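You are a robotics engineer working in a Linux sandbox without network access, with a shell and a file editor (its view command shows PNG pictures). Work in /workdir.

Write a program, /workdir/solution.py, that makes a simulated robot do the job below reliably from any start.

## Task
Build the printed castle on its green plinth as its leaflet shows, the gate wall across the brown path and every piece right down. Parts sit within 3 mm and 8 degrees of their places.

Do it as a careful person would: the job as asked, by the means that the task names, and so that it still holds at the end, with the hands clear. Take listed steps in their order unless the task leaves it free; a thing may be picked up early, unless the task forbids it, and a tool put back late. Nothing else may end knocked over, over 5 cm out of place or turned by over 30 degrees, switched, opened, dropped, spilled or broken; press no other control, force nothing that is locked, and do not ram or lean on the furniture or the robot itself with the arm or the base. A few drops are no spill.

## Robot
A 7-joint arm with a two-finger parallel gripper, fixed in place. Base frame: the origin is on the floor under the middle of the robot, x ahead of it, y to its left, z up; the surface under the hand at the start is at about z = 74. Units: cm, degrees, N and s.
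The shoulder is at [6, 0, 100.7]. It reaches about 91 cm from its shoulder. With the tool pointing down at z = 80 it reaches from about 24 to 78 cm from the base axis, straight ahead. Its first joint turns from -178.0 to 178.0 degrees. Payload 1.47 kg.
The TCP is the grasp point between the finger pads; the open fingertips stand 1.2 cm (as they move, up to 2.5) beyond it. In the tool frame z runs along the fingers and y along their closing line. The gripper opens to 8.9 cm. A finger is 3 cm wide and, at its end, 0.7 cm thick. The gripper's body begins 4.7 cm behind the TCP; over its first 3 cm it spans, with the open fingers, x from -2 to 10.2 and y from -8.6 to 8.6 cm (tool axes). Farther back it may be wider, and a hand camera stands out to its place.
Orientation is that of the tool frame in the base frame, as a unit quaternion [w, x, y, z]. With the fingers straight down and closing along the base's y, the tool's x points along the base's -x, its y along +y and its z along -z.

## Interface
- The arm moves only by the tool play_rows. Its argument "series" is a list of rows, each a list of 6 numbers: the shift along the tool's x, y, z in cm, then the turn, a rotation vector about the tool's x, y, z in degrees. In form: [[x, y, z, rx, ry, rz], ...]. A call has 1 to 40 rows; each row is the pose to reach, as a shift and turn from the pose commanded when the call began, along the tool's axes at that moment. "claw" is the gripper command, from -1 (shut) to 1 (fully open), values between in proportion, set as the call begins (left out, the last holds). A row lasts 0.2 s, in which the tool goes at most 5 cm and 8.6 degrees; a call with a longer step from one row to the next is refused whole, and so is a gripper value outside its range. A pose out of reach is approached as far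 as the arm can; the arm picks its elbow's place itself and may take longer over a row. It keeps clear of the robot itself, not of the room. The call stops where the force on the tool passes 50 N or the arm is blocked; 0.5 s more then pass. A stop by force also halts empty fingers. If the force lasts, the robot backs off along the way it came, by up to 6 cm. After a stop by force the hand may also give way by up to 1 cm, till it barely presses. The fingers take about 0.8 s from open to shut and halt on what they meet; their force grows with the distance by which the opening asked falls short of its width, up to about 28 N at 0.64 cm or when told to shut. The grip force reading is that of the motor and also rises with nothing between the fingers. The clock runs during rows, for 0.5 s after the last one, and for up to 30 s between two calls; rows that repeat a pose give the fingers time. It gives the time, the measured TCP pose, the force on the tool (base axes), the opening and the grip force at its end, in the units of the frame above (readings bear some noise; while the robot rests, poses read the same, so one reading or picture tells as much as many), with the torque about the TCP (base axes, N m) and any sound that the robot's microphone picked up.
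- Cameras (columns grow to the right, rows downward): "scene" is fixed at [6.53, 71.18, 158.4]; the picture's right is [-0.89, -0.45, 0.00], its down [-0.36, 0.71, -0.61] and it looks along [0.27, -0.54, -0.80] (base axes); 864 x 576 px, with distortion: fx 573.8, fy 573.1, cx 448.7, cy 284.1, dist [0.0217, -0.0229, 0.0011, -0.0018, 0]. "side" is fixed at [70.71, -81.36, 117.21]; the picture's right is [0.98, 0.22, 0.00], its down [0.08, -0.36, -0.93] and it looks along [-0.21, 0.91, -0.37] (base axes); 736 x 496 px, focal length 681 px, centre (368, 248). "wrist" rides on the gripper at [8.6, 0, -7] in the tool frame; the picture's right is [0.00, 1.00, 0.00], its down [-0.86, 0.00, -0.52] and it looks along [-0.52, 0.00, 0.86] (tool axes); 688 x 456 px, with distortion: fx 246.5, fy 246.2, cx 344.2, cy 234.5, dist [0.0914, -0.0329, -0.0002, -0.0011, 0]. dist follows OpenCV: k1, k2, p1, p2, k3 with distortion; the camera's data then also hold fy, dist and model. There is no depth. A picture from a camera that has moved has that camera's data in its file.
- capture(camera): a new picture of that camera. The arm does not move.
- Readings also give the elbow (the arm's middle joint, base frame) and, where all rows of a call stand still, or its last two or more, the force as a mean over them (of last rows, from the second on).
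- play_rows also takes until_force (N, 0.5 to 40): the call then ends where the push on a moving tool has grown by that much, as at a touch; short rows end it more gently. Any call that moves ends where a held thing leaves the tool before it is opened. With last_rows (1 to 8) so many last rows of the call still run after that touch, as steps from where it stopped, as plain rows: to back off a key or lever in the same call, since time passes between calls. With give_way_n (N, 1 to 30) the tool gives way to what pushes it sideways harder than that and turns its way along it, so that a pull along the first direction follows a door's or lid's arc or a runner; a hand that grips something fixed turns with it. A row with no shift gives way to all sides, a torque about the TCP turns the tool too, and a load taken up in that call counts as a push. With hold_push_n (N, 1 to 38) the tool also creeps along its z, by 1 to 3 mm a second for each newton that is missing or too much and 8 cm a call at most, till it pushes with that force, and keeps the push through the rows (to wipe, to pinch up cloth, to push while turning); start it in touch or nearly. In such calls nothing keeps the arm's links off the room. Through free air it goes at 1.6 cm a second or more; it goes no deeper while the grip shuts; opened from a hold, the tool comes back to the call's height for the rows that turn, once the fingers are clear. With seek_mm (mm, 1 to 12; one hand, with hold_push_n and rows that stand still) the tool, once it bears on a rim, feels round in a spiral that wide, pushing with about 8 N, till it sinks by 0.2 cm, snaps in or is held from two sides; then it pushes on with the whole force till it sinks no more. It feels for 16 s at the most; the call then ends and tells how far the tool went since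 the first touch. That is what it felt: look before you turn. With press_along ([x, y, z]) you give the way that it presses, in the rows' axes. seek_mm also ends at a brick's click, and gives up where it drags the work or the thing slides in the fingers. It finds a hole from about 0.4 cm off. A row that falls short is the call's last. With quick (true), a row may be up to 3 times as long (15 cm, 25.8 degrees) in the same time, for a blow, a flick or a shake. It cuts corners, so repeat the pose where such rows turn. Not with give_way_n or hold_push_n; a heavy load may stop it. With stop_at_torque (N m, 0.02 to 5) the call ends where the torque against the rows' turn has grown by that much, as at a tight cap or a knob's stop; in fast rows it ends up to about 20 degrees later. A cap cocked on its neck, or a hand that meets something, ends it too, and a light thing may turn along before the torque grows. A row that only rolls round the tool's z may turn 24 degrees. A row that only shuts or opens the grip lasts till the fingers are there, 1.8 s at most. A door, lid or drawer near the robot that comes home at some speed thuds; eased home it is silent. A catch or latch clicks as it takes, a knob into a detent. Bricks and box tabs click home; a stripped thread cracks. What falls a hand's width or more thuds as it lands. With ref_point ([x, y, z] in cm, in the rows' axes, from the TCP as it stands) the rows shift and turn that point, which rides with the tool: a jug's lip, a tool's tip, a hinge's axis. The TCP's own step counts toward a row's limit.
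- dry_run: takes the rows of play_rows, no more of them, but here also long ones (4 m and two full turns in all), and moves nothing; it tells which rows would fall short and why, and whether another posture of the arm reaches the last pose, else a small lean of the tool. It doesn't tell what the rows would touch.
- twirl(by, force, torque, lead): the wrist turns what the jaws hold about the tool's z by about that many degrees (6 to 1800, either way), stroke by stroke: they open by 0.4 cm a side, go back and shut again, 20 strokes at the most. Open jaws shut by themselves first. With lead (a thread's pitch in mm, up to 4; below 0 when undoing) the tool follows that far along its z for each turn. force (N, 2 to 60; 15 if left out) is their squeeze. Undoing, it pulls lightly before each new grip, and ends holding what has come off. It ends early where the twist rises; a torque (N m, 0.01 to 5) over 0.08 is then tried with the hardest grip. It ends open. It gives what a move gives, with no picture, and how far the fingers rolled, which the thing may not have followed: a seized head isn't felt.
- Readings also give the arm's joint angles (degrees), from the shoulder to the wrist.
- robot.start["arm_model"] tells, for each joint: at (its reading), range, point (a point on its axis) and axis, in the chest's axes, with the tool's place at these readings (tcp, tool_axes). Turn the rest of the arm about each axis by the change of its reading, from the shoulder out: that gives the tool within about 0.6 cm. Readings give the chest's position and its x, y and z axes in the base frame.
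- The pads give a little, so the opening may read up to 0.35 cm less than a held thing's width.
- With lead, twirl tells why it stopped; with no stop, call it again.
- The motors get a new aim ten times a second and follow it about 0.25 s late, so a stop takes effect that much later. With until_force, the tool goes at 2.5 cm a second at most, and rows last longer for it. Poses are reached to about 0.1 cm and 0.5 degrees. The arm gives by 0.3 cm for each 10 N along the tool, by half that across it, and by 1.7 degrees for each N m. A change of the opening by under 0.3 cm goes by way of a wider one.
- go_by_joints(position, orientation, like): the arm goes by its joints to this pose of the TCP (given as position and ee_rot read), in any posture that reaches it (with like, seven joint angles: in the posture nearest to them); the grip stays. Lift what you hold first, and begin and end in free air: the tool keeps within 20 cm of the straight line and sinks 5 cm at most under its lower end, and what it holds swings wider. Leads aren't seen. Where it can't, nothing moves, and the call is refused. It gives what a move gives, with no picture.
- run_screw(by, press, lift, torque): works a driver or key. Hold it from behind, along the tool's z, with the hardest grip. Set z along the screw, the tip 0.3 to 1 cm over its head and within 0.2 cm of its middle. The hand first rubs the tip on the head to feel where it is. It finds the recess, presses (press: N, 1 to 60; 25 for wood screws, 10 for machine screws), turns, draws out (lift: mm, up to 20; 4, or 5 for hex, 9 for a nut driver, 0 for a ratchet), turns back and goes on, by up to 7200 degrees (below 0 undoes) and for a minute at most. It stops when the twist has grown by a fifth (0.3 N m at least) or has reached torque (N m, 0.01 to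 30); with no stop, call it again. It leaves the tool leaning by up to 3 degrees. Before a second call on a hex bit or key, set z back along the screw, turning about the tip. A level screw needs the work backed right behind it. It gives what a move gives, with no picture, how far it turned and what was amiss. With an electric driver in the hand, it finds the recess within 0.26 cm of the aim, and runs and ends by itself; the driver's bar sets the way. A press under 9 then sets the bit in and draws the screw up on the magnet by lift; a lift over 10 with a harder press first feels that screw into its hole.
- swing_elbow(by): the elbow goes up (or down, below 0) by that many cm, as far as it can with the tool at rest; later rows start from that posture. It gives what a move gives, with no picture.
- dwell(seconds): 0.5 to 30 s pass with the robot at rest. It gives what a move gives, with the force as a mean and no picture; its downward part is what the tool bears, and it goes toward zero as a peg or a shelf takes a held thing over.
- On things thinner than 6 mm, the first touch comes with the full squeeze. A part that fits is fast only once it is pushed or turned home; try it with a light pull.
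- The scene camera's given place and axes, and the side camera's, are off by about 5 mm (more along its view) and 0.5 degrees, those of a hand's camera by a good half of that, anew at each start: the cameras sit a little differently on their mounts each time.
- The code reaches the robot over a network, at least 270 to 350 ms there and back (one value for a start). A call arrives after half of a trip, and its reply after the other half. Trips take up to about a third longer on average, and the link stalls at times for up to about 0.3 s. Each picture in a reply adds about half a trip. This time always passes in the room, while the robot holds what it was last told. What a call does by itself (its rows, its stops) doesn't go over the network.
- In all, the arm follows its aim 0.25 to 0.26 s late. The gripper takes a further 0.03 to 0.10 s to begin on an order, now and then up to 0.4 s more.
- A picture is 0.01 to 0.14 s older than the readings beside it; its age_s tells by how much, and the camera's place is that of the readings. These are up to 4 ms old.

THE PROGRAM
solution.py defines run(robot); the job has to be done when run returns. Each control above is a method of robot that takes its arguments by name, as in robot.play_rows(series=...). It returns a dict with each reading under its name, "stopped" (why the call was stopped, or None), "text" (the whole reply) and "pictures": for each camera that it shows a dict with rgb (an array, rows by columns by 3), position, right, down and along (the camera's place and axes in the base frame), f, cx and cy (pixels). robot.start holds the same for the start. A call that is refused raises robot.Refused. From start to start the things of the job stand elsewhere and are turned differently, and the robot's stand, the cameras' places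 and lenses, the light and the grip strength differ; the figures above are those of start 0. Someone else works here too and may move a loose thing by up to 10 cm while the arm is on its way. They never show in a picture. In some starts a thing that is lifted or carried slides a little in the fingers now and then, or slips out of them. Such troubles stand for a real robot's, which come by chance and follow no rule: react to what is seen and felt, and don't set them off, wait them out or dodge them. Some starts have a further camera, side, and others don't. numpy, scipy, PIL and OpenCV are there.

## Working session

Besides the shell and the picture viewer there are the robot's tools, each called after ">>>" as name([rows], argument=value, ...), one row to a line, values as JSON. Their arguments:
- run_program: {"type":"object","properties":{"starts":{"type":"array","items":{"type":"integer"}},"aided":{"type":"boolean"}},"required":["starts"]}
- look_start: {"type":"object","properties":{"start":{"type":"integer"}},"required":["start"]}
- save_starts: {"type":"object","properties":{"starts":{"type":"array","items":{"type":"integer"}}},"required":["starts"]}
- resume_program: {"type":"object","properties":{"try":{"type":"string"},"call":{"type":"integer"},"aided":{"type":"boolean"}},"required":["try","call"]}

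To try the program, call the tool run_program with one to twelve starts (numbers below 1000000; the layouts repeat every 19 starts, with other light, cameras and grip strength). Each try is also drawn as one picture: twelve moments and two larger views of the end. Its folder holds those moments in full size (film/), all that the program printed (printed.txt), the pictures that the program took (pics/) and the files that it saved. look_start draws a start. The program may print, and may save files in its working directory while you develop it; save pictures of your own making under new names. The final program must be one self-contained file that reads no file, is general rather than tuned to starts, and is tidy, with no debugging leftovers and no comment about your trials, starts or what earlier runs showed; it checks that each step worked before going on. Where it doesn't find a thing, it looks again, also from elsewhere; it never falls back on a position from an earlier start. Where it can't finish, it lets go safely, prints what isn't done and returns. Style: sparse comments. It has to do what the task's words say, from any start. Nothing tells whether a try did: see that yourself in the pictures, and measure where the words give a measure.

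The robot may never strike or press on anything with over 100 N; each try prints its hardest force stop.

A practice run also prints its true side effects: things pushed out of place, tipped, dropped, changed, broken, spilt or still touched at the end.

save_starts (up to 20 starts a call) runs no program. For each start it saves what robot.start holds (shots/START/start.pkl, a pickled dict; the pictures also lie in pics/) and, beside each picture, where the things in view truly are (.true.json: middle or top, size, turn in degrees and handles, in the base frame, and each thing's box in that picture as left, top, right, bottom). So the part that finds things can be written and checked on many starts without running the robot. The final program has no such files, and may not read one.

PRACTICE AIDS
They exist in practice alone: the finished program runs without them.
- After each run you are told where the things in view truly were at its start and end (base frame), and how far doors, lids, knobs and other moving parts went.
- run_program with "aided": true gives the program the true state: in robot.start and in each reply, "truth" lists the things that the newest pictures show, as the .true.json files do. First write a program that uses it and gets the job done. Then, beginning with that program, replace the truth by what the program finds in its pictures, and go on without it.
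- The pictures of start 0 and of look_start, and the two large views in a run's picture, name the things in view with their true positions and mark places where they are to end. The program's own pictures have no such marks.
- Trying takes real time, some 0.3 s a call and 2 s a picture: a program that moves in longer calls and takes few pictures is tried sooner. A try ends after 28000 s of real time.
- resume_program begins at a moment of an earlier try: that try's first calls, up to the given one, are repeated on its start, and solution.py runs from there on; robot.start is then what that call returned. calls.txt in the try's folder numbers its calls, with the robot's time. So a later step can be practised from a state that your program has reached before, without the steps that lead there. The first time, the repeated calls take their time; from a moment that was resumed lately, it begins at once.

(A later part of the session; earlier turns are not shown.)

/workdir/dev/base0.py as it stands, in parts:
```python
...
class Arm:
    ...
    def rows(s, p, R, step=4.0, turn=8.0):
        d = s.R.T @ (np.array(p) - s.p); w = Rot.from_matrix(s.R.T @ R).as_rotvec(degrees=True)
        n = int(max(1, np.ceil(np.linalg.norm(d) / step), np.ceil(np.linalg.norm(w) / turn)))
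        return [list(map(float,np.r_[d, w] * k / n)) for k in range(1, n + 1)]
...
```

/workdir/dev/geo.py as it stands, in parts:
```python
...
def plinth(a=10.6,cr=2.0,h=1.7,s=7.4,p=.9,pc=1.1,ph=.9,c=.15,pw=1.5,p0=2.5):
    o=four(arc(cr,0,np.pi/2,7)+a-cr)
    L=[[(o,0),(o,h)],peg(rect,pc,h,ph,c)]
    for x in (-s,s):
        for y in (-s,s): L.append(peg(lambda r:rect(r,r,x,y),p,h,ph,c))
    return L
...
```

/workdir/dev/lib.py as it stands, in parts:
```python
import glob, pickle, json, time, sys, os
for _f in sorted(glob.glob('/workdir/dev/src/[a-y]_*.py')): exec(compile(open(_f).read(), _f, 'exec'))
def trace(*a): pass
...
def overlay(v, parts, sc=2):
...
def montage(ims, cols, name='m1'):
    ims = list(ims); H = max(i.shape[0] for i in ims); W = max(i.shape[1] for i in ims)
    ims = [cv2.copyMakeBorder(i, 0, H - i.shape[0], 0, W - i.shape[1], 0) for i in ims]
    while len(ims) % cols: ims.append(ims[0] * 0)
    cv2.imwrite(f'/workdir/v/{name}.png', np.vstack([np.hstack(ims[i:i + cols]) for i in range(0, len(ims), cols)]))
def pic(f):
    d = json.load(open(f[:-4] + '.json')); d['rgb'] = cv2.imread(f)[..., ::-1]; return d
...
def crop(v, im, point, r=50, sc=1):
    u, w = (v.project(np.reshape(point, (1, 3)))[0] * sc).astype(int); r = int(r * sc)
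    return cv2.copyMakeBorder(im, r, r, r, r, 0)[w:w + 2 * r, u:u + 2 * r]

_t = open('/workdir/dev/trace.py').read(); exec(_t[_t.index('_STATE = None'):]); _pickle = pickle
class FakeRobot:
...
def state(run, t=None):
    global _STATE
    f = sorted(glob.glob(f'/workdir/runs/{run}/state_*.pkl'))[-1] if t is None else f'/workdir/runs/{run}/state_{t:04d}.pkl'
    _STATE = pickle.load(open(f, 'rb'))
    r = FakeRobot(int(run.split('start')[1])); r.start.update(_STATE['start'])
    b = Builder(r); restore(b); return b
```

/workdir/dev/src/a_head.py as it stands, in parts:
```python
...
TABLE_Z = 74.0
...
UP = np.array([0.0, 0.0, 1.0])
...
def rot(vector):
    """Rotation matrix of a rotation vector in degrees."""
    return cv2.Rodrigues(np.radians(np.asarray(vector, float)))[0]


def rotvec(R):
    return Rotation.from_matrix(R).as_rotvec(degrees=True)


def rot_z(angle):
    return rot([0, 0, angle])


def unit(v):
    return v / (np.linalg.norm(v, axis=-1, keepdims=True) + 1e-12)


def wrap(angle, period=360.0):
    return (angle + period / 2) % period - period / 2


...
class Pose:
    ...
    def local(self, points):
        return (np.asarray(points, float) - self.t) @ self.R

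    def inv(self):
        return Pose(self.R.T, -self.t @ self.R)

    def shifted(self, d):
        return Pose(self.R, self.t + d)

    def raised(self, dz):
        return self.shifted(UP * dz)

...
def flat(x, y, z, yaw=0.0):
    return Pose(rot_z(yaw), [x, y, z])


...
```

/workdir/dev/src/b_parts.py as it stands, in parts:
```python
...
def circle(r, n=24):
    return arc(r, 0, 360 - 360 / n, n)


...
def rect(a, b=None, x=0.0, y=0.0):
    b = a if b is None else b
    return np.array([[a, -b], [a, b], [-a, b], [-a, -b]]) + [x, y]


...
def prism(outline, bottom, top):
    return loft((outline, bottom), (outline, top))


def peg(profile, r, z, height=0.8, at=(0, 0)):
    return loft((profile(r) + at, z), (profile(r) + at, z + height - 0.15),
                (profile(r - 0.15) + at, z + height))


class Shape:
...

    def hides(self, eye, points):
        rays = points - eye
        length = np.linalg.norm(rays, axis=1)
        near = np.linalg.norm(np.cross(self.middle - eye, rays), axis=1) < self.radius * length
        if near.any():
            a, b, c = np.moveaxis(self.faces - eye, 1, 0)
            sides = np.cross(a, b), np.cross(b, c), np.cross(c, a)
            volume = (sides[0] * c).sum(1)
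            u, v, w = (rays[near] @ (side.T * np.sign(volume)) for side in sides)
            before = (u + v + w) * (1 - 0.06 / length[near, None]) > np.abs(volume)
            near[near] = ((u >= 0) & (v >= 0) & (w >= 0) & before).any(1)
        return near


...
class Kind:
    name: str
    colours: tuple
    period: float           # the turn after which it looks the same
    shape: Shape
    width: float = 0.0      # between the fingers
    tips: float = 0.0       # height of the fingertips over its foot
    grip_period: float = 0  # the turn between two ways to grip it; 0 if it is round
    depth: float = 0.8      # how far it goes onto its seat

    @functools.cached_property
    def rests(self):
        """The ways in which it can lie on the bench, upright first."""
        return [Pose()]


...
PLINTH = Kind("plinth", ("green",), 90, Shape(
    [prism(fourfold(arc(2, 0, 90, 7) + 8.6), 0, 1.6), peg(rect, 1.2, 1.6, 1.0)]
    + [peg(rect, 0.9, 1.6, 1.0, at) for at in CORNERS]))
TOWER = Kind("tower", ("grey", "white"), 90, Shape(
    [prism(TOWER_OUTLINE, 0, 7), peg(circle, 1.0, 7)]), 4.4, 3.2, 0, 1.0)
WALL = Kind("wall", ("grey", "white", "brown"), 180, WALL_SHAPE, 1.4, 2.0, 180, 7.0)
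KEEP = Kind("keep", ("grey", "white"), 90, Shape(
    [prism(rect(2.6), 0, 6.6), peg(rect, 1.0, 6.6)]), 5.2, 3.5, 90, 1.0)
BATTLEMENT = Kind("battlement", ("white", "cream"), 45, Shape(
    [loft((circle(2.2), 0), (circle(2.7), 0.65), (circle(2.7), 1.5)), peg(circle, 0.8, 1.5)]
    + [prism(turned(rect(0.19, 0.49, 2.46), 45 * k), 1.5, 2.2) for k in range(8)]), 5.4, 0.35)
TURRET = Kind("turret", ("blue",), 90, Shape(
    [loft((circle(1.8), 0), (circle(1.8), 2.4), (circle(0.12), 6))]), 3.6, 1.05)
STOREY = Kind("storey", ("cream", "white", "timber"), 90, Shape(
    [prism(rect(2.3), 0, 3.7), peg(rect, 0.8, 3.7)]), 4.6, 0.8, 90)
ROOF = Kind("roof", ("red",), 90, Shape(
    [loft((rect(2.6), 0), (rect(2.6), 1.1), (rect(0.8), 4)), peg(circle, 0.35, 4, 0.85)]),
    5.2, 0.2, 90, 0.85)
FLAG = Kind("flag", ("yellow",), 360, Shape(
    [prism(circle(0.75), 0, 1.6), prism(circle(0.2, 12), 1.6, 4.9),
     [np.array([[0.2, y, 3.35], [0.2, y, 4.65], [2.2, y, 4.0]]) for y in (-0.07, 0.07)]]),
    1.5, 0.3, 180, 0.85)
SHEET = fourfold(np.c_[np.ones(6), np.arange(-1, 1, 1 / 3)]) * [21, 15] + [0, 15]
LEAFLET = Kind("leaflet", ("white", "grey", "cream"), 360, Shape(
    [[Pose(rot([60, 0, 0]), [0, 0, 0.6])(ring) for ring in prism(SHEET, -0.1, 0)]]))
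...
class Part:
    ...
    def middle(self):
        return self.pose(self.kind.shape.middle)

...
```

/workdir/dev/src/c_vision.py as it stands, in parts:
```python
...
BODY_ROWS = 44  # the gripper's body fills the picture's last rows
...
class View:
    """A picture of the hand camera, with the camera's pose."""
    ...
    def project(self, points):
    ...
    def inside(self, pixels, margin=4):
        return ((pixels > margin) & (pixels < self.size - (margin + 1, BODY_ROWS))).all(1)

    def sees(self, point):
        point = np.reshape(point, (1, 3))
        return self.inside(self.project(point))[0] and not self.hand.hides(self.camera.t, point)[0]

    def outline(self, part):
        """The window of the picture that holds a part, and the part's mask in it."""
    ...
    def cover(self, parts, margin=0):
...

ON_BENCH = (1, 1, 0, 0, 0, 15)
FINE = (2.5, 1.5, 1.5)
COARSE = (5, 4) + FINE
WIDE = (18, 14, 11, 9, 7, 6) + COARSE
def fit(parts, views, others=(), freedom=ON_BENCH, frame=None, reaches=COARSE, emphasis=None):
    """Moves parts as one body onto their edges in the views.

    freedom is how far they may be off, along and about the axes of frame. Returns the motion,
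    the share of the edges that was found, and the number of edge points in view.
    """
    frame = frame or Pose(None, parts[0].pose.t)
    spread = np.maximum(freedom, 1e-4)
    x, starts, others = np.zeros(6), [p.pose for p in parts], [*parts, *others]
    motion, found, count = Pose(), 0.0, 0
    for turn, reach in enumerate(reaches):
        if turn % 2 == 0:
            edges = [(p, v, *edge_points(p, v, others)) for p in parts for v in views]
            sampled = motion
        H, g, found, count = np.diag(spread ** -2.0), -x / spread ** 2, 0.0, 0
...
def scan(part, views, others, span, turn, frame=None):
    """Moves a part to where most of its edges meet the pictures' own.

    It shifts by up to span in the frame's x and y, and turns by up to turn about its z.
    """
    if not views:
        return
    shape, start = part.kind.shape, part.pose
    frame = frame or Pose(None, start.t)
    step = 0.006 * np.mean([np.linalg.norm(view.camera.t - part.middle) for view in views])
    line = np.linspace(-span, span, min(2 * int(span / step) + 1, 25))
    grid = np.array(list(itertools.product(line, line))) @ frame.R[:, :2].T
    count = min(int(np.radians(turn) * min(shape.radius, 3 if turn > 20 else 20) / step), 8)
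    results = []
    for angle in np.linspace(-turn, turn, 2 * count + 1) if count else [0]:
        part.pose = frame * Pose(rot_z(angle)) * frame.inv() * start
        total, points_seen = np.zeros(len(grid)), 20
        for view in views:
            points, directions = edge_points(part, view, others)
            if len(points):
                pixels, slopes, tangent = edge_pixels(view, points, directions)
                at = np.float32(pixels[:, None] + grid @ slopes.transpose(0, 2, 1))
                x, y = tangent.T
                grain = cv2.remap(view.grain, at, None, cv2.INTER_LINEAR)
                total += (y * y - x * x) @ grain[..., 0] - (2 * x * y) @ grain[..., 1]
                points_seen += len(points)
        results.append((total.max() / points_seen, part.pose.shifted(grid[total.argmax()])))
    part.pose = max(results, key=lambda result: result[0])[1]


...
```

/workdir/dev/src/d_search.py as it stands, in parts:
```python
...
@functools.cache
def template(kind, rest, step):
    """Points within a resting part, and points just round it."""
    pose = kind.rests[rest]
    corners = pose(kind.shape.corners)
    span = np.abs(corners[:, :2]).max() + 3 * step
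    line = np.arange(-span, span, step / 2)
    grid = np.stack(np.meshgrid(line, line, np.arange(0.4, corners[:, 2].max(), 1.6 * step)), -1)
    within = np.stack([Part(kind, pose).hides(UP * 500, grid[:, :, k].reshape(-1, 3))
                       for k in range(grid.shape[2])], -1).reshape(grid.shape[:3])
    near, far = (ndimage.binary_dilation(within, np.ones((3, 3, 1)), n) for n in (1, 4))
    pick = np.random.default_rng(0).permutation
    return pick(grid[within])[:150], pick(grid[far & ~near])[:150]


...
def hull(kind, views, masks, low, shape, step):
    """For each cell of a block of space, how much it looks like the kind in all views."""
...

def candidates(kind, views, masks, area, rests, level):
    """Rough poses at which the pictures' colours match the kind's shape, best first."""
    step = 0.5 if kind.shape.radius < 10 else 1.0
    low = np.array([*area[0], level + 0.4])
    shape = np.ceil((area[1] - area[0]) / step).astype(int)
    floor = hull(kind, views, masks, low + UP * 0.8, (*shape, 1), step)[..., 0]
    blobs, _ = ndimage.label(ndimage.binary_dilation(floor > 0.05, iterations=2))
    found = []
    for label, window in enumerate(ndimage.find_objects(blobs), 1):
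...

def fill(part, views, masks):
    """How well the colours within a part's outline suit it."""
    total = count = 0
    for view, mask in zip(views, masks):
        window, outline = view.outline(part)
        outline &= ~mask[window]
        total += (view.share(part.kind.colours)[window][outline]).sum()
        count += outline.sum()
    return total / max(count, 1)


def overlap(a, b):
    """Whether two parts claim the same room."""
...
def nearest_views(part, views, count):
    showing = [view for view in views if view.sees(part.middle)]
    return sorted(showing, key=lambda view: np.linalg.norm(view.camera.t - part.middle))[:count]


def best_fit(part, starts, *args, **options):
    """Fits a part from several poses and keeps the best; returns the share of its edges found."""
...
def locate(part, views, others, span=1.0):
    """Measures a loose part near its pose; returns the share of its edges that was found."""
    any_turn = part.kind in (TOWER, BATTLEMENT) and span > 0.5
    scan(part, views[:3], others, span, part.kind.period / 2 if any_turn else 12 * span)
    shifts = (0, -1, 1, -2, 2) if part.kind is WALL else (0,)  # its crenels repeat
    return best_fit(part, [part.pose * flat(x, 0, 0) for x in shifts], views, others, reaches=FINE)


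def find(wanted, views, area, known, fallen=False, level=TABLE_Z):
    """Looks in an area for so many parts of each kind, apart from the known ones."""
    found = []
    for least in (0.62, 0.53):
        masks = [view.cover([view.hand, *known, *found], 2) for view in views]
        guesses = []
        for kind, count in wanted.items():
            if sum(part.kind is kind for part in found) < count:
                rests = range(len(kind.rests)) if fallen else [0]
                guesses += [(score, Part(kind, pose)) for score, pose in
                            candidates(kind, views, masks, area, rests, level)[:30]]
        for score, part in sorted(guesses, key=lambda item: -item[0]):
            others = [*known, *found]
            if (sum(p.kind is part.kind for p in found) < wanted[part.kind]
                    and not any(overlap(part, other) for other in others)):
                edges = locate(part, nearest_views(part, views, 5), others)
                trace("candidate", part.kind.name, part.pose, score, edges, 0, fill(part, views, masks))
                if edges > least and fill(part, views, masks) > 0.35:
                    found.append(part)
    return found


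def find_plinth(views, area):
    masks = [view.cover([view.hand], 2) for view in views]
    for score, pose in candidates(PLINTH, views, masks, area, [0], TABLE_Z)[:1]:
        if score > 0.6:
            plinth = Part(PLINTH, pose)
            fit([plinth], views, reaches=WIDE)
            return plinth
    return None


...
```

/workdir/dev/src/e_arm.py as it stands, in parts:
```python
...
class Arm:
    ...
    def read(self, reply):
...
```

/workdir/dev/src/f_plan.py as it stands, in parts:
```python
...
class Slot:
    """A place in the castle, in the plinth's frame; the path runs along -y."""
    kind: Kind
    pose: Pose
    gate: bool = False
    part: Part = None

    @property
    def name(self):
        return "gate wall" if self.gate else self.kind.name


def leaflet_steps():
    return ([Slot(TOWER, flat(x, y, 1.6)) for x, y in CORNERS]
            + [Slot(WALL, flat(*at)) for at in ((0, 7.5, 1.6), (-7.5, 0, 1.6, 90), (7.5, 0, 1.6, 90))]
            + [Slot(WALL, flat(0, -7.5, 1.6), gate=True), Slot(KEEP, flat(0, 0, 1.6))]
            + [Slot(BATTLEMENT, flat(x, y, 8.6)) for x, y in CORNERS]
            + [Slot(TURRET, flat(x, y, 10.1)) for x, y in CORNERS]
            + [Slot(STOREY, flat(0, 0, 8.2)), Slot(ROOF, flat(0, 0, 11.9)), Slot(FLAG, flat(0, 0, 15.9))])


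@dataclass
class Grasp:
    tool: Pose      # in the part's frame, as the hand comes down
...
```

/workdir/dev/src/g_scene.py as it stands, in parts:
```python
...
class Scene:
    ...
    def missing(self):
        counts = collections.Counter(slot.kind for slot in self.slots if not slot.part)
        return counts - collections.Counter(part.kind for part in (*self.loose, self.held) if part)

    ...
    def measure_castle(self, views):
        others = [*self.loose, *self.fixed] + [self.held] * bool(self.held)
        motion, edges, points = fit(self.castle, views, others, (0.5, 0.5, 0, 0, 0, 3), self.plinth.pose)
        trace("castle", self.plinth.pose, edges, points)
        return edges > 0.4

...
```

View /workdir/v/m1.png

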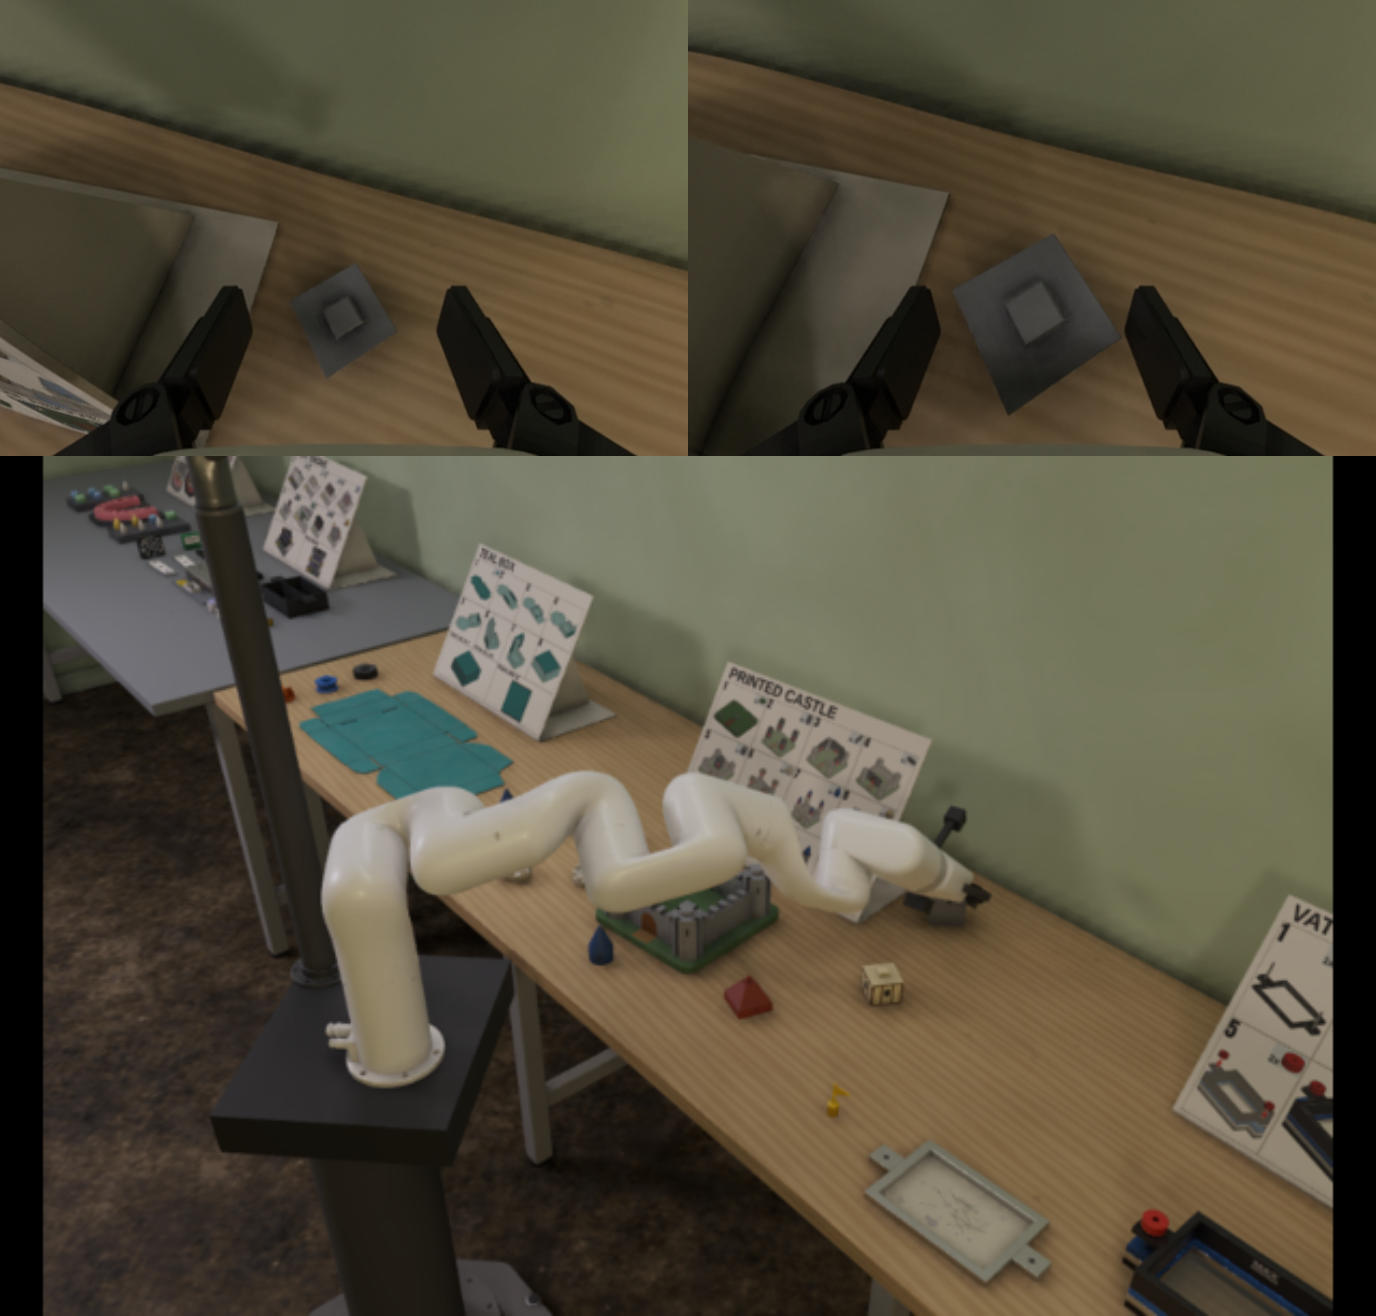

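```bash
cd /workdir; cat > /tmp/t9.py <<'E'
exec(open('/workdir/dev/lib.py').read())
import re
res=collections.defaultdict(list)
for s in (3,4,7,12,10,0,5):
    last=[]
    for l in open(f'runs/011_start{s}/trace.txt'):
        w=l.split()
        if w[1]=='push': last.append(float(re.findall(r'\[(.*?)\]',l)[0].split(',')[2]))
        if w[1]=='seated': res[w[2]].append(last); last=[]
for k,v in res.items():
    print(k, np.mean([x[-1] for x in v if x[-1]<.5]).round(2), v if k in('keep','storey','roof','flag') else [x for x in v if len(x)>1])
for s in (3,4,7,12):
    b=state(f'011_start{s}')
    fs=sorted(glob.glob(f'runs/011_start{s}/pics/*_wrist.png'))[-3:]
    views=[View(pic(f),8.87,b.mount) for f in fs]
    b.measure_castle(views)
    print(s)
    for sl in b.slots:
        p=Part(sl.kind,sl.part.pose)
        m,e,n=fit([p],views,[q for q in b.castle if q is not sl.part],(.3,.3,.3,1,1,4))
        d=sl.part.pose.inv()*p.pose
        if sl.kind in (KEEP,STOREY,ROOF,FLAG) or s==3: print('  ',sl.name,b.plinth.pose.R.T@(p.pose.t-sl.part.pose.t),rotvec(d.R),round(e,2),n)
E
OMP_NUM_THREADS=1 python3 /tmp/t9.py
```

```text
tower 0.08 [[0.85, 0.07], [0.78, 0.08], [0.13, 0.12, 0.12]]
wall 0.07 [[0.12, 0.07], [3.16, 0.03]]
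gate 0.06 []
keep 0.09 [[0.11], [0.04], [0.11], [0.09], [0.1], [0.81, 0.78, 0.08], [0.78, 0.07]]
battlement 0.07 []
turret 0.05 [[0.14, 0.13, 0.14]]
storey 0.12 [[0.68, 0.61, 0.03], [0.13, 0.13, 0.12], [0.04], [0.17, 0.17, 0.15], [0.82, 0.8, 0.8], [0.79, 0.78, 0.76], [0.18, 0.18, 0.17], [0.2, 0.21, 0.19]]
roof 0.21 [[0.29, 0.27, 0.26], [0.21, 0.18, 0.18], [0.28, 0.27, 0.26], [0.23, 0.23, 0.22], [0.15, 0.15, 0.16], [0.22, 0.21, 0.17]]
flag 0.27 [[0.16, 0.16, 0.14], [0.21, 0.2, 0.19], [0.13, 0.13, 0.11], [0.3, 0.3, 0.31], [0.24, 0.28, 0.27], [0.28, 0.28, 0.3], [0.29, 0.3, 0.3], [0.27, 0.26, 0.24], [0.41, 0.42, 0.43], [0.41, 0.42, 0.44]]
3
   tower [ 0.04 -0.03  0.1 ] [ 0.06  0.05 -0.18] 0.87 107
   tower [ 0.05 -0.01  0.04] [-0.07  0.44 -0.93] 0.85 131
   tower [0.01 0.04 0.05] [ 0.09 -0.01  0.22] 0.82 107
   tower [-0.01 -0.01 -0.01] [ 0.25 -0.06  0.25] 0.88 129
   wall [ 0.05 -0.03  0.05] [-0.03 -0.11 -0.15] 0.83 678
   wall [ 0.01 -0.01  0.04] [-0.02 -0.16  0.2 ] 0.78 520
   wall [-0.05  0.02  0.03] [-0.09  0.16 -0.12] 0.77 594
   gate wall [-0.03  0.04  0.04] [ 0.26 -0.13 -0.39] 0.77 457
   keep [0.04 0.   0.08] [ 0.04 -0.    0.25] 0.89 229
   battlement [-0.01 -0.    0.03] [ 0.09  0.08 -0.19] 0.78 576
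   battlement [0.01 0.02 0.03] [-0.   -0.23 -0.18] 0.76 592
   battlement [ 0.02 -0.04  0.03] [0.18 0.07 0.6 ] 0.77 495
   battlement [-0.02  0.01  0.05] [-0.09 -0.1  -0.17] 0.77 574
   turret [-0.02  0.05  0.04] [ 0.07 -0.05  1.04] 0.91 208
   turret [-0.04  0.03  0.03] [0.12 0.07 0.11] 0.92 214
   turret [ 0.07 -0.01  0.06] [ 0.11 -0.05  0.04] 0.92 137
   turret [-0.05  0.03  0.04] [ 0.04  0.05 -0.15] 0.92 157
   storey [-0.02 -0.01  0.06] [ 0.09 -0.01  0.32] 0.7 121
   roof [-0.01  0.1   0.2 ] [-0.13  0.23  0.  ] 0.84 480
   flag [-0.05  0.12  0.16] [-0.12  0.2  -3.52] 0.72 424
4
   keep [-0.02  0.04  0.04] [ 0.15 -0.14 -0.05] 0.89 257
   storey [ 0.01 -0.03  0.06] [ 0.02  0.05 -0.21] 0.81 129
   roof [0.02 0.1  0.15] [-0.18  0.2  -0.15] 0.84 484
   flag [0.04 0.12 0.13] [ 0.05  0.   -0.35] 0.73 394
7
   keep [0.02 0.   0.05] [-0.02  0.15  0.22] 0.87 260
   storey [0.04 0.   0.01] [ 0.16  0.2  -0.46] 0.74 118
   roof [0.07 0.04 0.18] [ 0.05 -0.16 -0.4 ] 0.85 491
   flag [0.07 0.08 0.12] [ 0.12  0.14 -1.78] 0.59 399
12
   keep [-0.   -0.02  0.09] [ 0.25 -0.15  0.15] 0.85 267
   storey [ 0.06 -0.04 -0.  ] [-0.16  0.2  -0.27] 0.73 133
   roof [0.09 0.04 0.17] [-0.23 -0.04 -0.11] 0.85 508
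   flag [0.1  0.07 0.11] [ 0.05  0.09 -3.64] 0.65 409
```

```bash
cd /workdir; cp -r dev/src dev/src_v11; python3 - <<'E'
import re
def sub(f, a, b, n=1):
    p='/workdir/dev/src/'+f; s=open(p).read(); assert s.count(a)>=1, (f,a); open(p,'w').write(s.replace(a,b) if n==0 else s.replace(a,b,n))
sub('b_parts.py','''    depth: float = 0.8      # how far it goes onto its seat

    @functools.cached_property
    def rests(self):
        """The ways in which it can lie on the bench, upright first."""
        return [Pose()]
''','''    depth: float = 0.8      # how far it goes onto its seat
    face: tuple = ()        # where the pads can bear: half the width, lowest and highest level
    lean: float = 0.0       # the lean from which it safely drops back on its foot
''')
sub('b_parts.py','''peg(circle, 1.0, 7)]), 4.4, 3.2, 0, 1.0)''','''peg(circle, 1.0, 7)]), 4.4, 3.2, 0, 1.0, (0, 0, 7), 14)''')
sub('b_parts.py','''WALL_SHAPE, 1.4, 2.0, 180, 7.0)''','''WALL_SHAPE, 1.4, 2.0, 180, 7.0, (5.2, 0, 4.4), 0)''')
sub('b_parts.py','''5.2, 3.5, 90, 1.0)''','''5.2, 3.5, 90, 1.0, (2.6, 0, 6.6), 20)''')
sub('b_parts.py','''for k in range(8)]), 5.4, 0.35)''','''for k in range(8)]),
    5.4, 0.35, 0, 0.8, (0, 0.65, 1.5), 76)''')
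sub('b_parts.py','''(circle(0.12), 6))]), 3.6, 1.05)''','''(circle(0.12), 6))]),
    3.6, 1.05, 0, 0.8, (0, 0, 2.4), 24)''')
sub('b_parts.py','''[prism(rect(2.3), 0, 3.7), peg(rect, 0.8, 3.7)]), 4.6, 0.8, 90)''','''[prism(rect(2.3), 0, 3.8), peg(rect, 0.8, 3.8)]), 4.6, 0.8, 90, 0.8, (2.3, 0, 3.8), 32)''')
sub('b_parts.py','''    5.2, 0.2, 90, 0.85)''','''    5.2, 0.2, 90, 0.85, (2.6, 0, 1.1), 45)''')
sub('b_parts.py','''    1.5, 0.3, 180, 0.85)''','''    1.5, 0.3, 180, 0.85, (0, 0, 1.6), 10)''')
sub('b_parts.py','''    def hides(self, eye, points):
        return self.kind.shape.hides''','''    @property
    def levels(self):
        """The heights of its lowest and highest point."""
        heights = self.pose(self.kind.shape.corners)[:, 2]
        return heights.min(), heights.max()

    @property
    def standing(self):
        return self.pose.tilt < 1 and abs(self.pose.t[2] - TABLE_Z) < 0.1

    def turned(self, R):
        """Its pose after a turn about its middle."""
        return Pose(R @ self.pose.R, self.middle + R @ (self.pose.t - self.middle))

    def hides(self, eye, points):
        return self.kind.shape.hides''')
sub('f_plan.py','flat(0, 0, 11.9)), Slot(FLAG, flat(0, 0, 15.9))','flat(0, 0, 12)), Slot(FLAG, flat(0, 0, 16))')
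sub('a_head.py','''def wrap(''','''def swing(a, b):
    """The least rotation that takes the direction a to b."""
    axis = np.cross(a, b)
    return rot(unit(axis) * np.degrees(np.arctan2(np.linalg.norm(axis), a @ b)))


def wrap(''')
sub('c_vision.py','frame = frame or Pose(None, parts[0].pose.t)','frame = frame or Pose(None, parts[0].middle)')
sub('c_vision.py','frame = frame or Pose(None, start.t)','frame = frame or Pose(None, part.middle)')
sub('c_vision.py','ON_BENCH = (1, 1, 0, 0, 0, 15)\n','ON_BENCH = (1, 1, 0, 0, 0, 15)\nANYWHERE = (1, 1, 1, 15, 15, 15)\n')
sub('d_search.py','''def template(kind, rest, step):
    """Points within a resting part, and points just round it."""
    pose = kind.rests[rest]
    corners = pose(kind.shape.corners)
''','''def template(kind, step):
    """Points within a standing part, and points just round it."""
    corners = kind.shape.corners
''')
sub('d_search.py','Part(kind, pose).hides(UP * 500','kind.shape.hides(UP * 500')
s=open('/workdir/dev/src/d_search.py').read()
a=s.index('def candidates('); b=s.index('def fill(')
s=s[:a]+'''def candidates(kind, views, masks, area):
    """Rough standing poses at which the pictures' colours match the kind's shape, best first."""
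    step = 0.5 if kind.shape.radius < 10 else 1.0
    low = np.array([*area[0], TABLE_Z + 0.4])
    shape = np.ceil((area[1] - area[0]) / step).astype(int)
    floor = hull(kind, views, masks, low + UP * 0.8, (*shape, 1), step)[..., 0]
    blobs, count = ndimage.label(ndimage.binary_dilation(floor > 0.05, iterations=2))
    inner, outer = template(kind, step)
    yaws = np.arange(0, kind.period, min(30, 60 * step / np.hypot(*inner[:, :2].T).max()))
    found = []
    for label in range(1, count + 1):
        cells = np.argwhere(blobs == label)
        if floor[tuple(cells.T)].clip(0).sum() * step ** 2 < kind.shape.radius ** 2 / 30:
            continue
        pad = int(2 * kind.shape.radius / step) + 5
        corner = cells.min(0) - pad
        size = (*(np.ptp(cells, axis=0) + 2 * pad), int(kind.shape.height / (1.6 * step)) + 2)
        space = hull(kind, views, masks, low + [*corner * step, 0], size, step)
        cells = np.c_[cells - corner, np.zeros(len(cells), int)]
        strides = np.array([size[1] * size[2], size[2], 1])

        def mean(points, yaw):
            shifts = np.round((points @ rot_z(yaw).T - UP * 0.4) / [step, step, 1.6 * step])
            index = (cells @ strides)[:, None] + (shifts.astype(int) @ strides)
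            return space.take(index, mode="clip").mean(1)

        scores = [mean(inner, yaw) - 0.7 * np.maximum(mean(outer, yaw), -0.3) for yaw in yaws]
        best, scores = np.argmax(scores, 0), np.max(scores, 0)
        while scores.max() > 0.25:
            i = scores.argmax()
            x, y = low[:2] + (cells[i, :2] + corner) * step
            found.append((scores[i], flat(x, y, TABLE_Z, yaws[best[i]])))
            scores[np.linalg.norm(cells - cells[i], axis=1) < 6] = 0
    return sorted(found, key=lambda item: -item[0])


'''+s[b:]
s=s.replace('def find(wanted, views, area, known, fallen=False, level=TABLE_Z):\n    """Looks in an area for so many parts of each kind','def find(wanted, views, area, known):\n    """Looks in an area for so many standing parts of each kind')
s=s.replace('''                rests = range(len(kind.rests)) if fallen else [0]
                guesses += [(score, Part(kind, pose)) for score, pose in
                            candidates(kind, views, masks, area, rests, level)[:30]]''','''                guesses += [(score, Part(kind, pose))
                            for score, pose in candidates(kind, views, masks, area)[:30]]''')
s=s.replace(', area, [0], TABLE_Z)',', area)')
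s=s.replace('''    any_turn = part.kind in (TOWER, BATTLEMENT) and span > 0.5''','''    any_turn = part.kind in (TOWER, BATTLEMENT) and part.standing and span > 0.5''')
open('/workdir/dev/src/d_search.py','w').write(s)
E
cat > dev/src/d_tumbled.py <<'E'


# ---------------------------------------------------------------- finding fallen parts

MARGIN = 100  # pixels round a painted picture


def alike(kind, parts):
    return [part for part in parts if set(part.kind.colours) & set(kind.colours)]


def paint(view, kind, known):
    """Above zero where a picture has the kind's colours, and zero where that tells nothing."""
    image = 2 * view.share(kind.colours) - 1
    covered = view.cover([part for part in known if part.kind is not PLINTH])
    image[covered] = np.maximum(image[covered], -0.3)
    image[view.cover([view.hand, *alike(kind, known)], 1)] = 0
    image[-BODY_ROWS:] = 0
    return np.pad(image, MARGIN)


def match_outline(part, views, paints, span):
    """Shifts a part to where its outlines hold the most paint; returns how much, in cm2."""
    shifts = (np.indices((9, 9, 9)).reshape(3, -1).T - 4) * span / 4
    total = 20 * np.minimum(part.levels[0] + shifts[:, 2] - TABLE_Z + span / 4, 0)
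    for view, image in zip(views, paints):
        (rows, columns), mask = view.outline(part)
        moves = view.project(part.middle + shifts) - view.project(part.middle[None])
        moves = np.clip(np.round(moves), -MARGIN, MARGIN).astype(int)
        (left, top), (right, bottom) = moves.min(0) + MARGIN, moves.max(0) + MARGIN
        patch = image[rows.start + top:rows.stop + bottom, columns.start + left:columns.stop + right]
        sums = cv2.matchTemplate(patch, np.float32(mask), cv2.TM_CCORR)
        scale = max(view.camera.local(part.middle)[2], 0) / view.focal[0]
        total += sums[tuple((moves - moves.min(0)).T[::-1])] * scale ** 2 / len(views)
    part.pose = part.pose.shifted(shifts[total.argmax()])
    return total.max()


def attitudes(kind):
    """Rotations about 30 degrees apart that cover all ways in which a part can lie."""
    spins = np.arange(0, kind.period, 30) if kind.grip_period else [0]
    return [rot_z(yaw) @ rot([0, tilt, 0]) @ rot_z(spin)
            for tilt in range(0, 181, 30) for spin in spins
            for yaw in np.linspace(0, 360, max(1, round(12 * np.sin(np.radians(tilt)))), endpoint=False)]


def settle(part):
    """Rounds off a pose that is nearly level or nearly on the bench."""
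    up = part.pose.R[2]
    part.pose = part.turned(swing(part.pose.R @ unit(up * (abs(up) > 0.07)), UP))
    if abs(part.levels[0] - TABLE_Z) < 0.3:
        part.pose = part.pose.raised(TABLE_Z - part.levels[0])


def fit_fallen(kind, point, views, known):
    """The best pose for a part of a kind near a point, as (share of its edges found, part)."""
    paints = [paint(view, kind, known) for view in views]

    def matched(pose, span):
        part = Part(kind, pose)
        return match_outline(part, views, paints, span), part

    def score(item):
        return item[0]

    guesses = [matched(Pose(R, point - R @ kind.shape.middle), 2.0) for R in attitudes(kind)]
    results = []
    for area, part in sorted(guesses, key=score, reverse=True)[:14]:
        for step in (16, 12, 8, 4):
            turns = step * np.vstack([np.zeros(3), np.eye(3), -np.eye(3)]) @ part.pose.R.T
            area, part = max((matched(part.turned(rot(turn)), step / 20) for turn in turns), key=score)
        results.append((area, part))
    fits = []
    for area, part in sorted(results, key=score, reverse=True)[:6]:
        for flip in ([0, 0, 0], [180, 0, 0]):  # outlines hardly tell top from bottom
            probe = Part(kind, part.turned(rot(part.pose.R @ flip)))
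            match_outline(probe, views, paints, 0.8)
            if kind in (TOWER, BATTLEMENT):
                scan(probe, views[:4], known, 0.3, kind.period / 2, probe.pose)
            shifts = (0, -1, 1) if kind is WALL else (0,)
            edges = best_fit(probe, [probe.pose * flat(x, 0, 0) for x in shifts], views, known, ANYWHERE)
            share = match_outline(probe, views, paints, 0) / max(max(map(score, results)), 0.1)
            trace("candidate fallen", kind.name, probe.pose, area, share, edges)
            fits.append((edges + 0.5 * share, edges, probe))
    return max(fits, key=score)[1:]


def find_fallen(kind, views, area, known):
    """A part of a kind in any pose, also leaning or on top of others; None if there is none."""
    masks = [view.cover([view.hand, *alike(kind, known)], 2) for view in views]
    step = 0.5 if np.ptp(area, axis=0).max() < 60 else 0.8
    cell, low = np.array([step, step, 1.6 * step]), np.array([*area[0], TABLE_Z + 0.4])
    top = max(part.levels[1] for part in known if part.kind is not LEAFLET) + 3
    shape = np.ceil((np.r_[area[1], top] - low) / cell).astype(int)
    space = hull(kind, views, masks, low, shape, step)
    space = ndimage.gaussian_filter(space, kind.face[2] / 7 / cell + 0.6, mode="nearest")
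    cells = low + np.indices(shape).reshape(3, -1).T * cell
    space = space.ravel() - 0.005 * (cells[:, 2] - TABLE_Z)
    for _ in range(6):
        if space.max() < 0.2:
            break
        near = np.linalg.norm(cells - cells[space.argmax()], axis=1) < kind.shape.radius
        point = np.average(cells[near], 0, (space[near] - space.max() / 2).clip(0))
        trace("candidate peak", kind.name, point, space.max())
        space[near] = 0
        showing = nearest_views(Part(kind, Pose(None, point - kind.shape.middle)), views, 6)
        if len(showing) > 1:
            edges, part = fit_fallen(kind, point, showing, known)
            if edges > 0.55 and not any(overlap(part, other) for other in known):
                settle(part)
                return part
    return None
E
cat >> dev/lib.py <<'E'
def wrist(run): return sorted(glob.glob(f'/workdir/runs/{run}/pics/*_wrist.png'), key=lambda f: int(os.path.basename(f).split('_')[0]))
def loud():
    global trace
    _t = open('/workdir/dev/trace.py').read(); ns = dict(globals()); exec(_t[:_t.index('_LOG')], ns)
    def trace(*a): print('   ', *[ns['_fmt'](x) for x in a])
def show(views, parts, point, r=60, sc=2, name='m1', cols=None):
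    montage([crop(v, overlay(v, parts, sc), point, r, sc) for v in views if v.sees(point) or v.inside(v.project(np.reshape(point,(1,3))))[0]], cols or min(len(views), 5), name)
E
cat > /tmp/t10.py <<'E'
exec(open('/workdir/dev/lib.py').read())
loud()
b=state('011_start0')
views=[View(pic(f),8.87,b.mount) for f in wrist('011_start0')[-3:]]
print(b.missing())
t=time.time()
p=find_fallen(BATTLEMENT,views,np.array([51,29.5])+np.array([[-20],[20]]),b.things)
print(time.time()-t)
if p: print(p.pose.t,p.pose.tilt); show(views,[p],p.middle,50,4)
E
OMP_NUM_THREADS=1 python3 /tmp/t10.py
```

```text
Counter({Kind(name='battlement', colours=('white', 'cream'), period=45, shape=<__main__.Shape object at 0x7f3943fc9220>, width=5.4, tips=0.35, grip_period=0, depth=0.8, face=(0, 0.65, 1.5), lean=76): 1})
    candidate peak battlement [49.6, 38.64, 75.25] 0.87
    candidate fallen battlement <49.96 39.35 76.46 yaw 8.8 tilt 173.3> 10.77 0.92 0.52
    candidate fallen battlement <50.25 39.29 74.25 yaw -20.3 tilt 9.5> 10.77 0.68 0.33
    candidate fallen battlement <49.78 39.37 76.60 yaw -106.8 tilt 163.7> 10.42 0.46 0.48
    candidate fallen battlement <50.43 39.29 74.37 yaw -104.4 tilt 17.6> 10.42 0.34 0.32
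    candidate fallen battlement <49.96 39.41 76.53 yaw -61.5 tilt 171.2> 10.38 0.86 0.50
    candidate fallen battlement <50.24 39.22 74.24 yaw -57.1 tilt 10.4> 10.38 0.60 0.30
    candidate fallen battlement <49.80 39.43 76.61 yaw 118.0 tilt 164.1> 10.14 0.50 0.46
    candidate fallen battlement <50.44 39.19 74.36 yaw 118.9 tilt 18.0> 10.14 0.30 0.31
    candidate fallen battlement <49.80 39.45 76.62 yaw 160.4 tilt 163.6> 10.11 0.49 0.45
    candidate fallen battlement <50.38 39.12 74.32 yaw 163.1 tilt 17.1> 10.11 0.28 0.30
    candidate fallen battlement <49.82 39.38 76.58 yaw 73.3 tilt 165.4> 10.11 0.55 0.46
    candidate fallen battlement <50.35 39.26 74.31 yaw 81.9 tilt 13.5> 10.11 0.52 0.33
    candidate peak battlement [50.26, 40.76, 75.35] 0.74
    candidate fallen battlement <50.15 39.35 76.43 yaw -58.2 tilt 179.2> 10.58 0.99 0.55
    candidate fallen battlement <50.21 39.26 74.24 yaw -49.3 tilt 6.8> 10.58 0.85 0.30
    candidate fallen battlement <49.97 39.36 76.50 yaw -104.6 tilt 172.6> 10.51 0.95 0.52
    candidate fallen battlement <50.27 39.25 74.26 yaw -108.8 tilt 10.5> 10.51 0.63 0.30
    candidate fallen battlement <49.97 39.35 76.50 yaw 75.4 tilt 172.8> 10.45 0.95 0.52
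    candidate fallen battlement <50.25 39.27 74.25 yaw 73.1 tilt 9.7> 10.45 0.69 0.32
    candidate fallen battlement <49.96 39.34 76.47 yaw -18.4 tilt 173.4> 10.44 0.95 0.53
    candidate fallen battlement <50.22 39.34 74.21 yaw -7.0 tilt 8.3> 10.44 0.71 0.34
    candidate fallen battlement <49.93 39.37 76.49 yaw -177.0 tilt 171.4> 10.44 0.83 0.49
    candidate fallen battlement <50.27 39.24 74.26 yaw 170.8 tilt 11.0> 10.44 0.61 0.32
    candidate fallen battlement <49.82 39.42 76.56 yaw -175.9 tilt 165.8> 10.40 0.56 0.44
    candidate fallen battlement <50.31 39.24 74.29 yaw 173.7 tilt 12.4> 10.40 0.57 0.33
    candidate peak battlement [50.84, 38.55, 77.16] 0.61
    candidate fallen battlement <49.96 39.36 76.50 yaw -105.0 tilt 172.5> 10.48 0.94 0.53
    candidate fallen battlement <50.26 39.27 74.25 yaw -104.8 tilt 10.2> 10.48 0.66 0.34
    candidate fallen battlement <49.94 39.38 76.53 yaw 164.9 tilt 170.6> 10.39 0.85 0.50
    candidate fallen battlement <50.30 39.23 74.28 yaw 171.0 tilt 11.8> 10.39 0.59 0.32
    candidate fallen battlement <49.84 39.52 76.61 yaw 115.7 tilt 164.3> 10.16 0.54 0.43
    candidate fallen battlement <50.28 39.12 74.28 yaw 129.1 tilt 13.8> 10.16 0.45 0.30
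    candidate fallen battlement <49.99 39.38 76.51 yaw 74.2 tilt 173.3> 10.05 0.99 0.51
    candidate fallen battlement <50.20 39.20 74.24 yaw 76.7 tilt 9.5> 10.05 0.69 0.29
    candidate fallen battlement <49.81 39.49 76.62 yaw -152.4 tilt 163.5> 9.65 0.49 0.43
    candidate fallen battlement <50.36 39.15 74.46 yaw -156.9 tilt 17.3> 9.65 0.52 0.28
    candidate fallen battlement <50.43 39.25 74.37 yaw -104.5 tilt 17.4> 9.63 0.36 0.32
    candidate fallen battlement <49.79 39.35 76.60 yaw -106.8 tilt 164.1> 9.63 0.49 0.48
    candidate peak battlement [63.15, 48.28, 75.35] 0.48
    candidate peak battlement [60.56, 46.52, 75.69] 0.48
    candidate peak battlement [61.52, 48.11, 78.08] 0.47
7.688879013061523
```

```bash
cd /workdir; cat > /tmp/t10.py <<'E'
exec(open('/workdir/dev/lib.py').read())
b=state('011_start0')
views=[View(pic(f),8.87,b.mount) for f in wrist('011_start0')[-3:]]
e,p=fit_fallen(BATTLEMENT,np.array([50.26, 40.76, 75.35]),views,b.things)
montage([crop(v, overlay(v, q, 4), p.middle, 50, 4) for q in ([],[p]) for v in views ],3)
E
OMP_NUM_THREADS=1 python3 /tmp/t10.py
```

```text
(no output)
```

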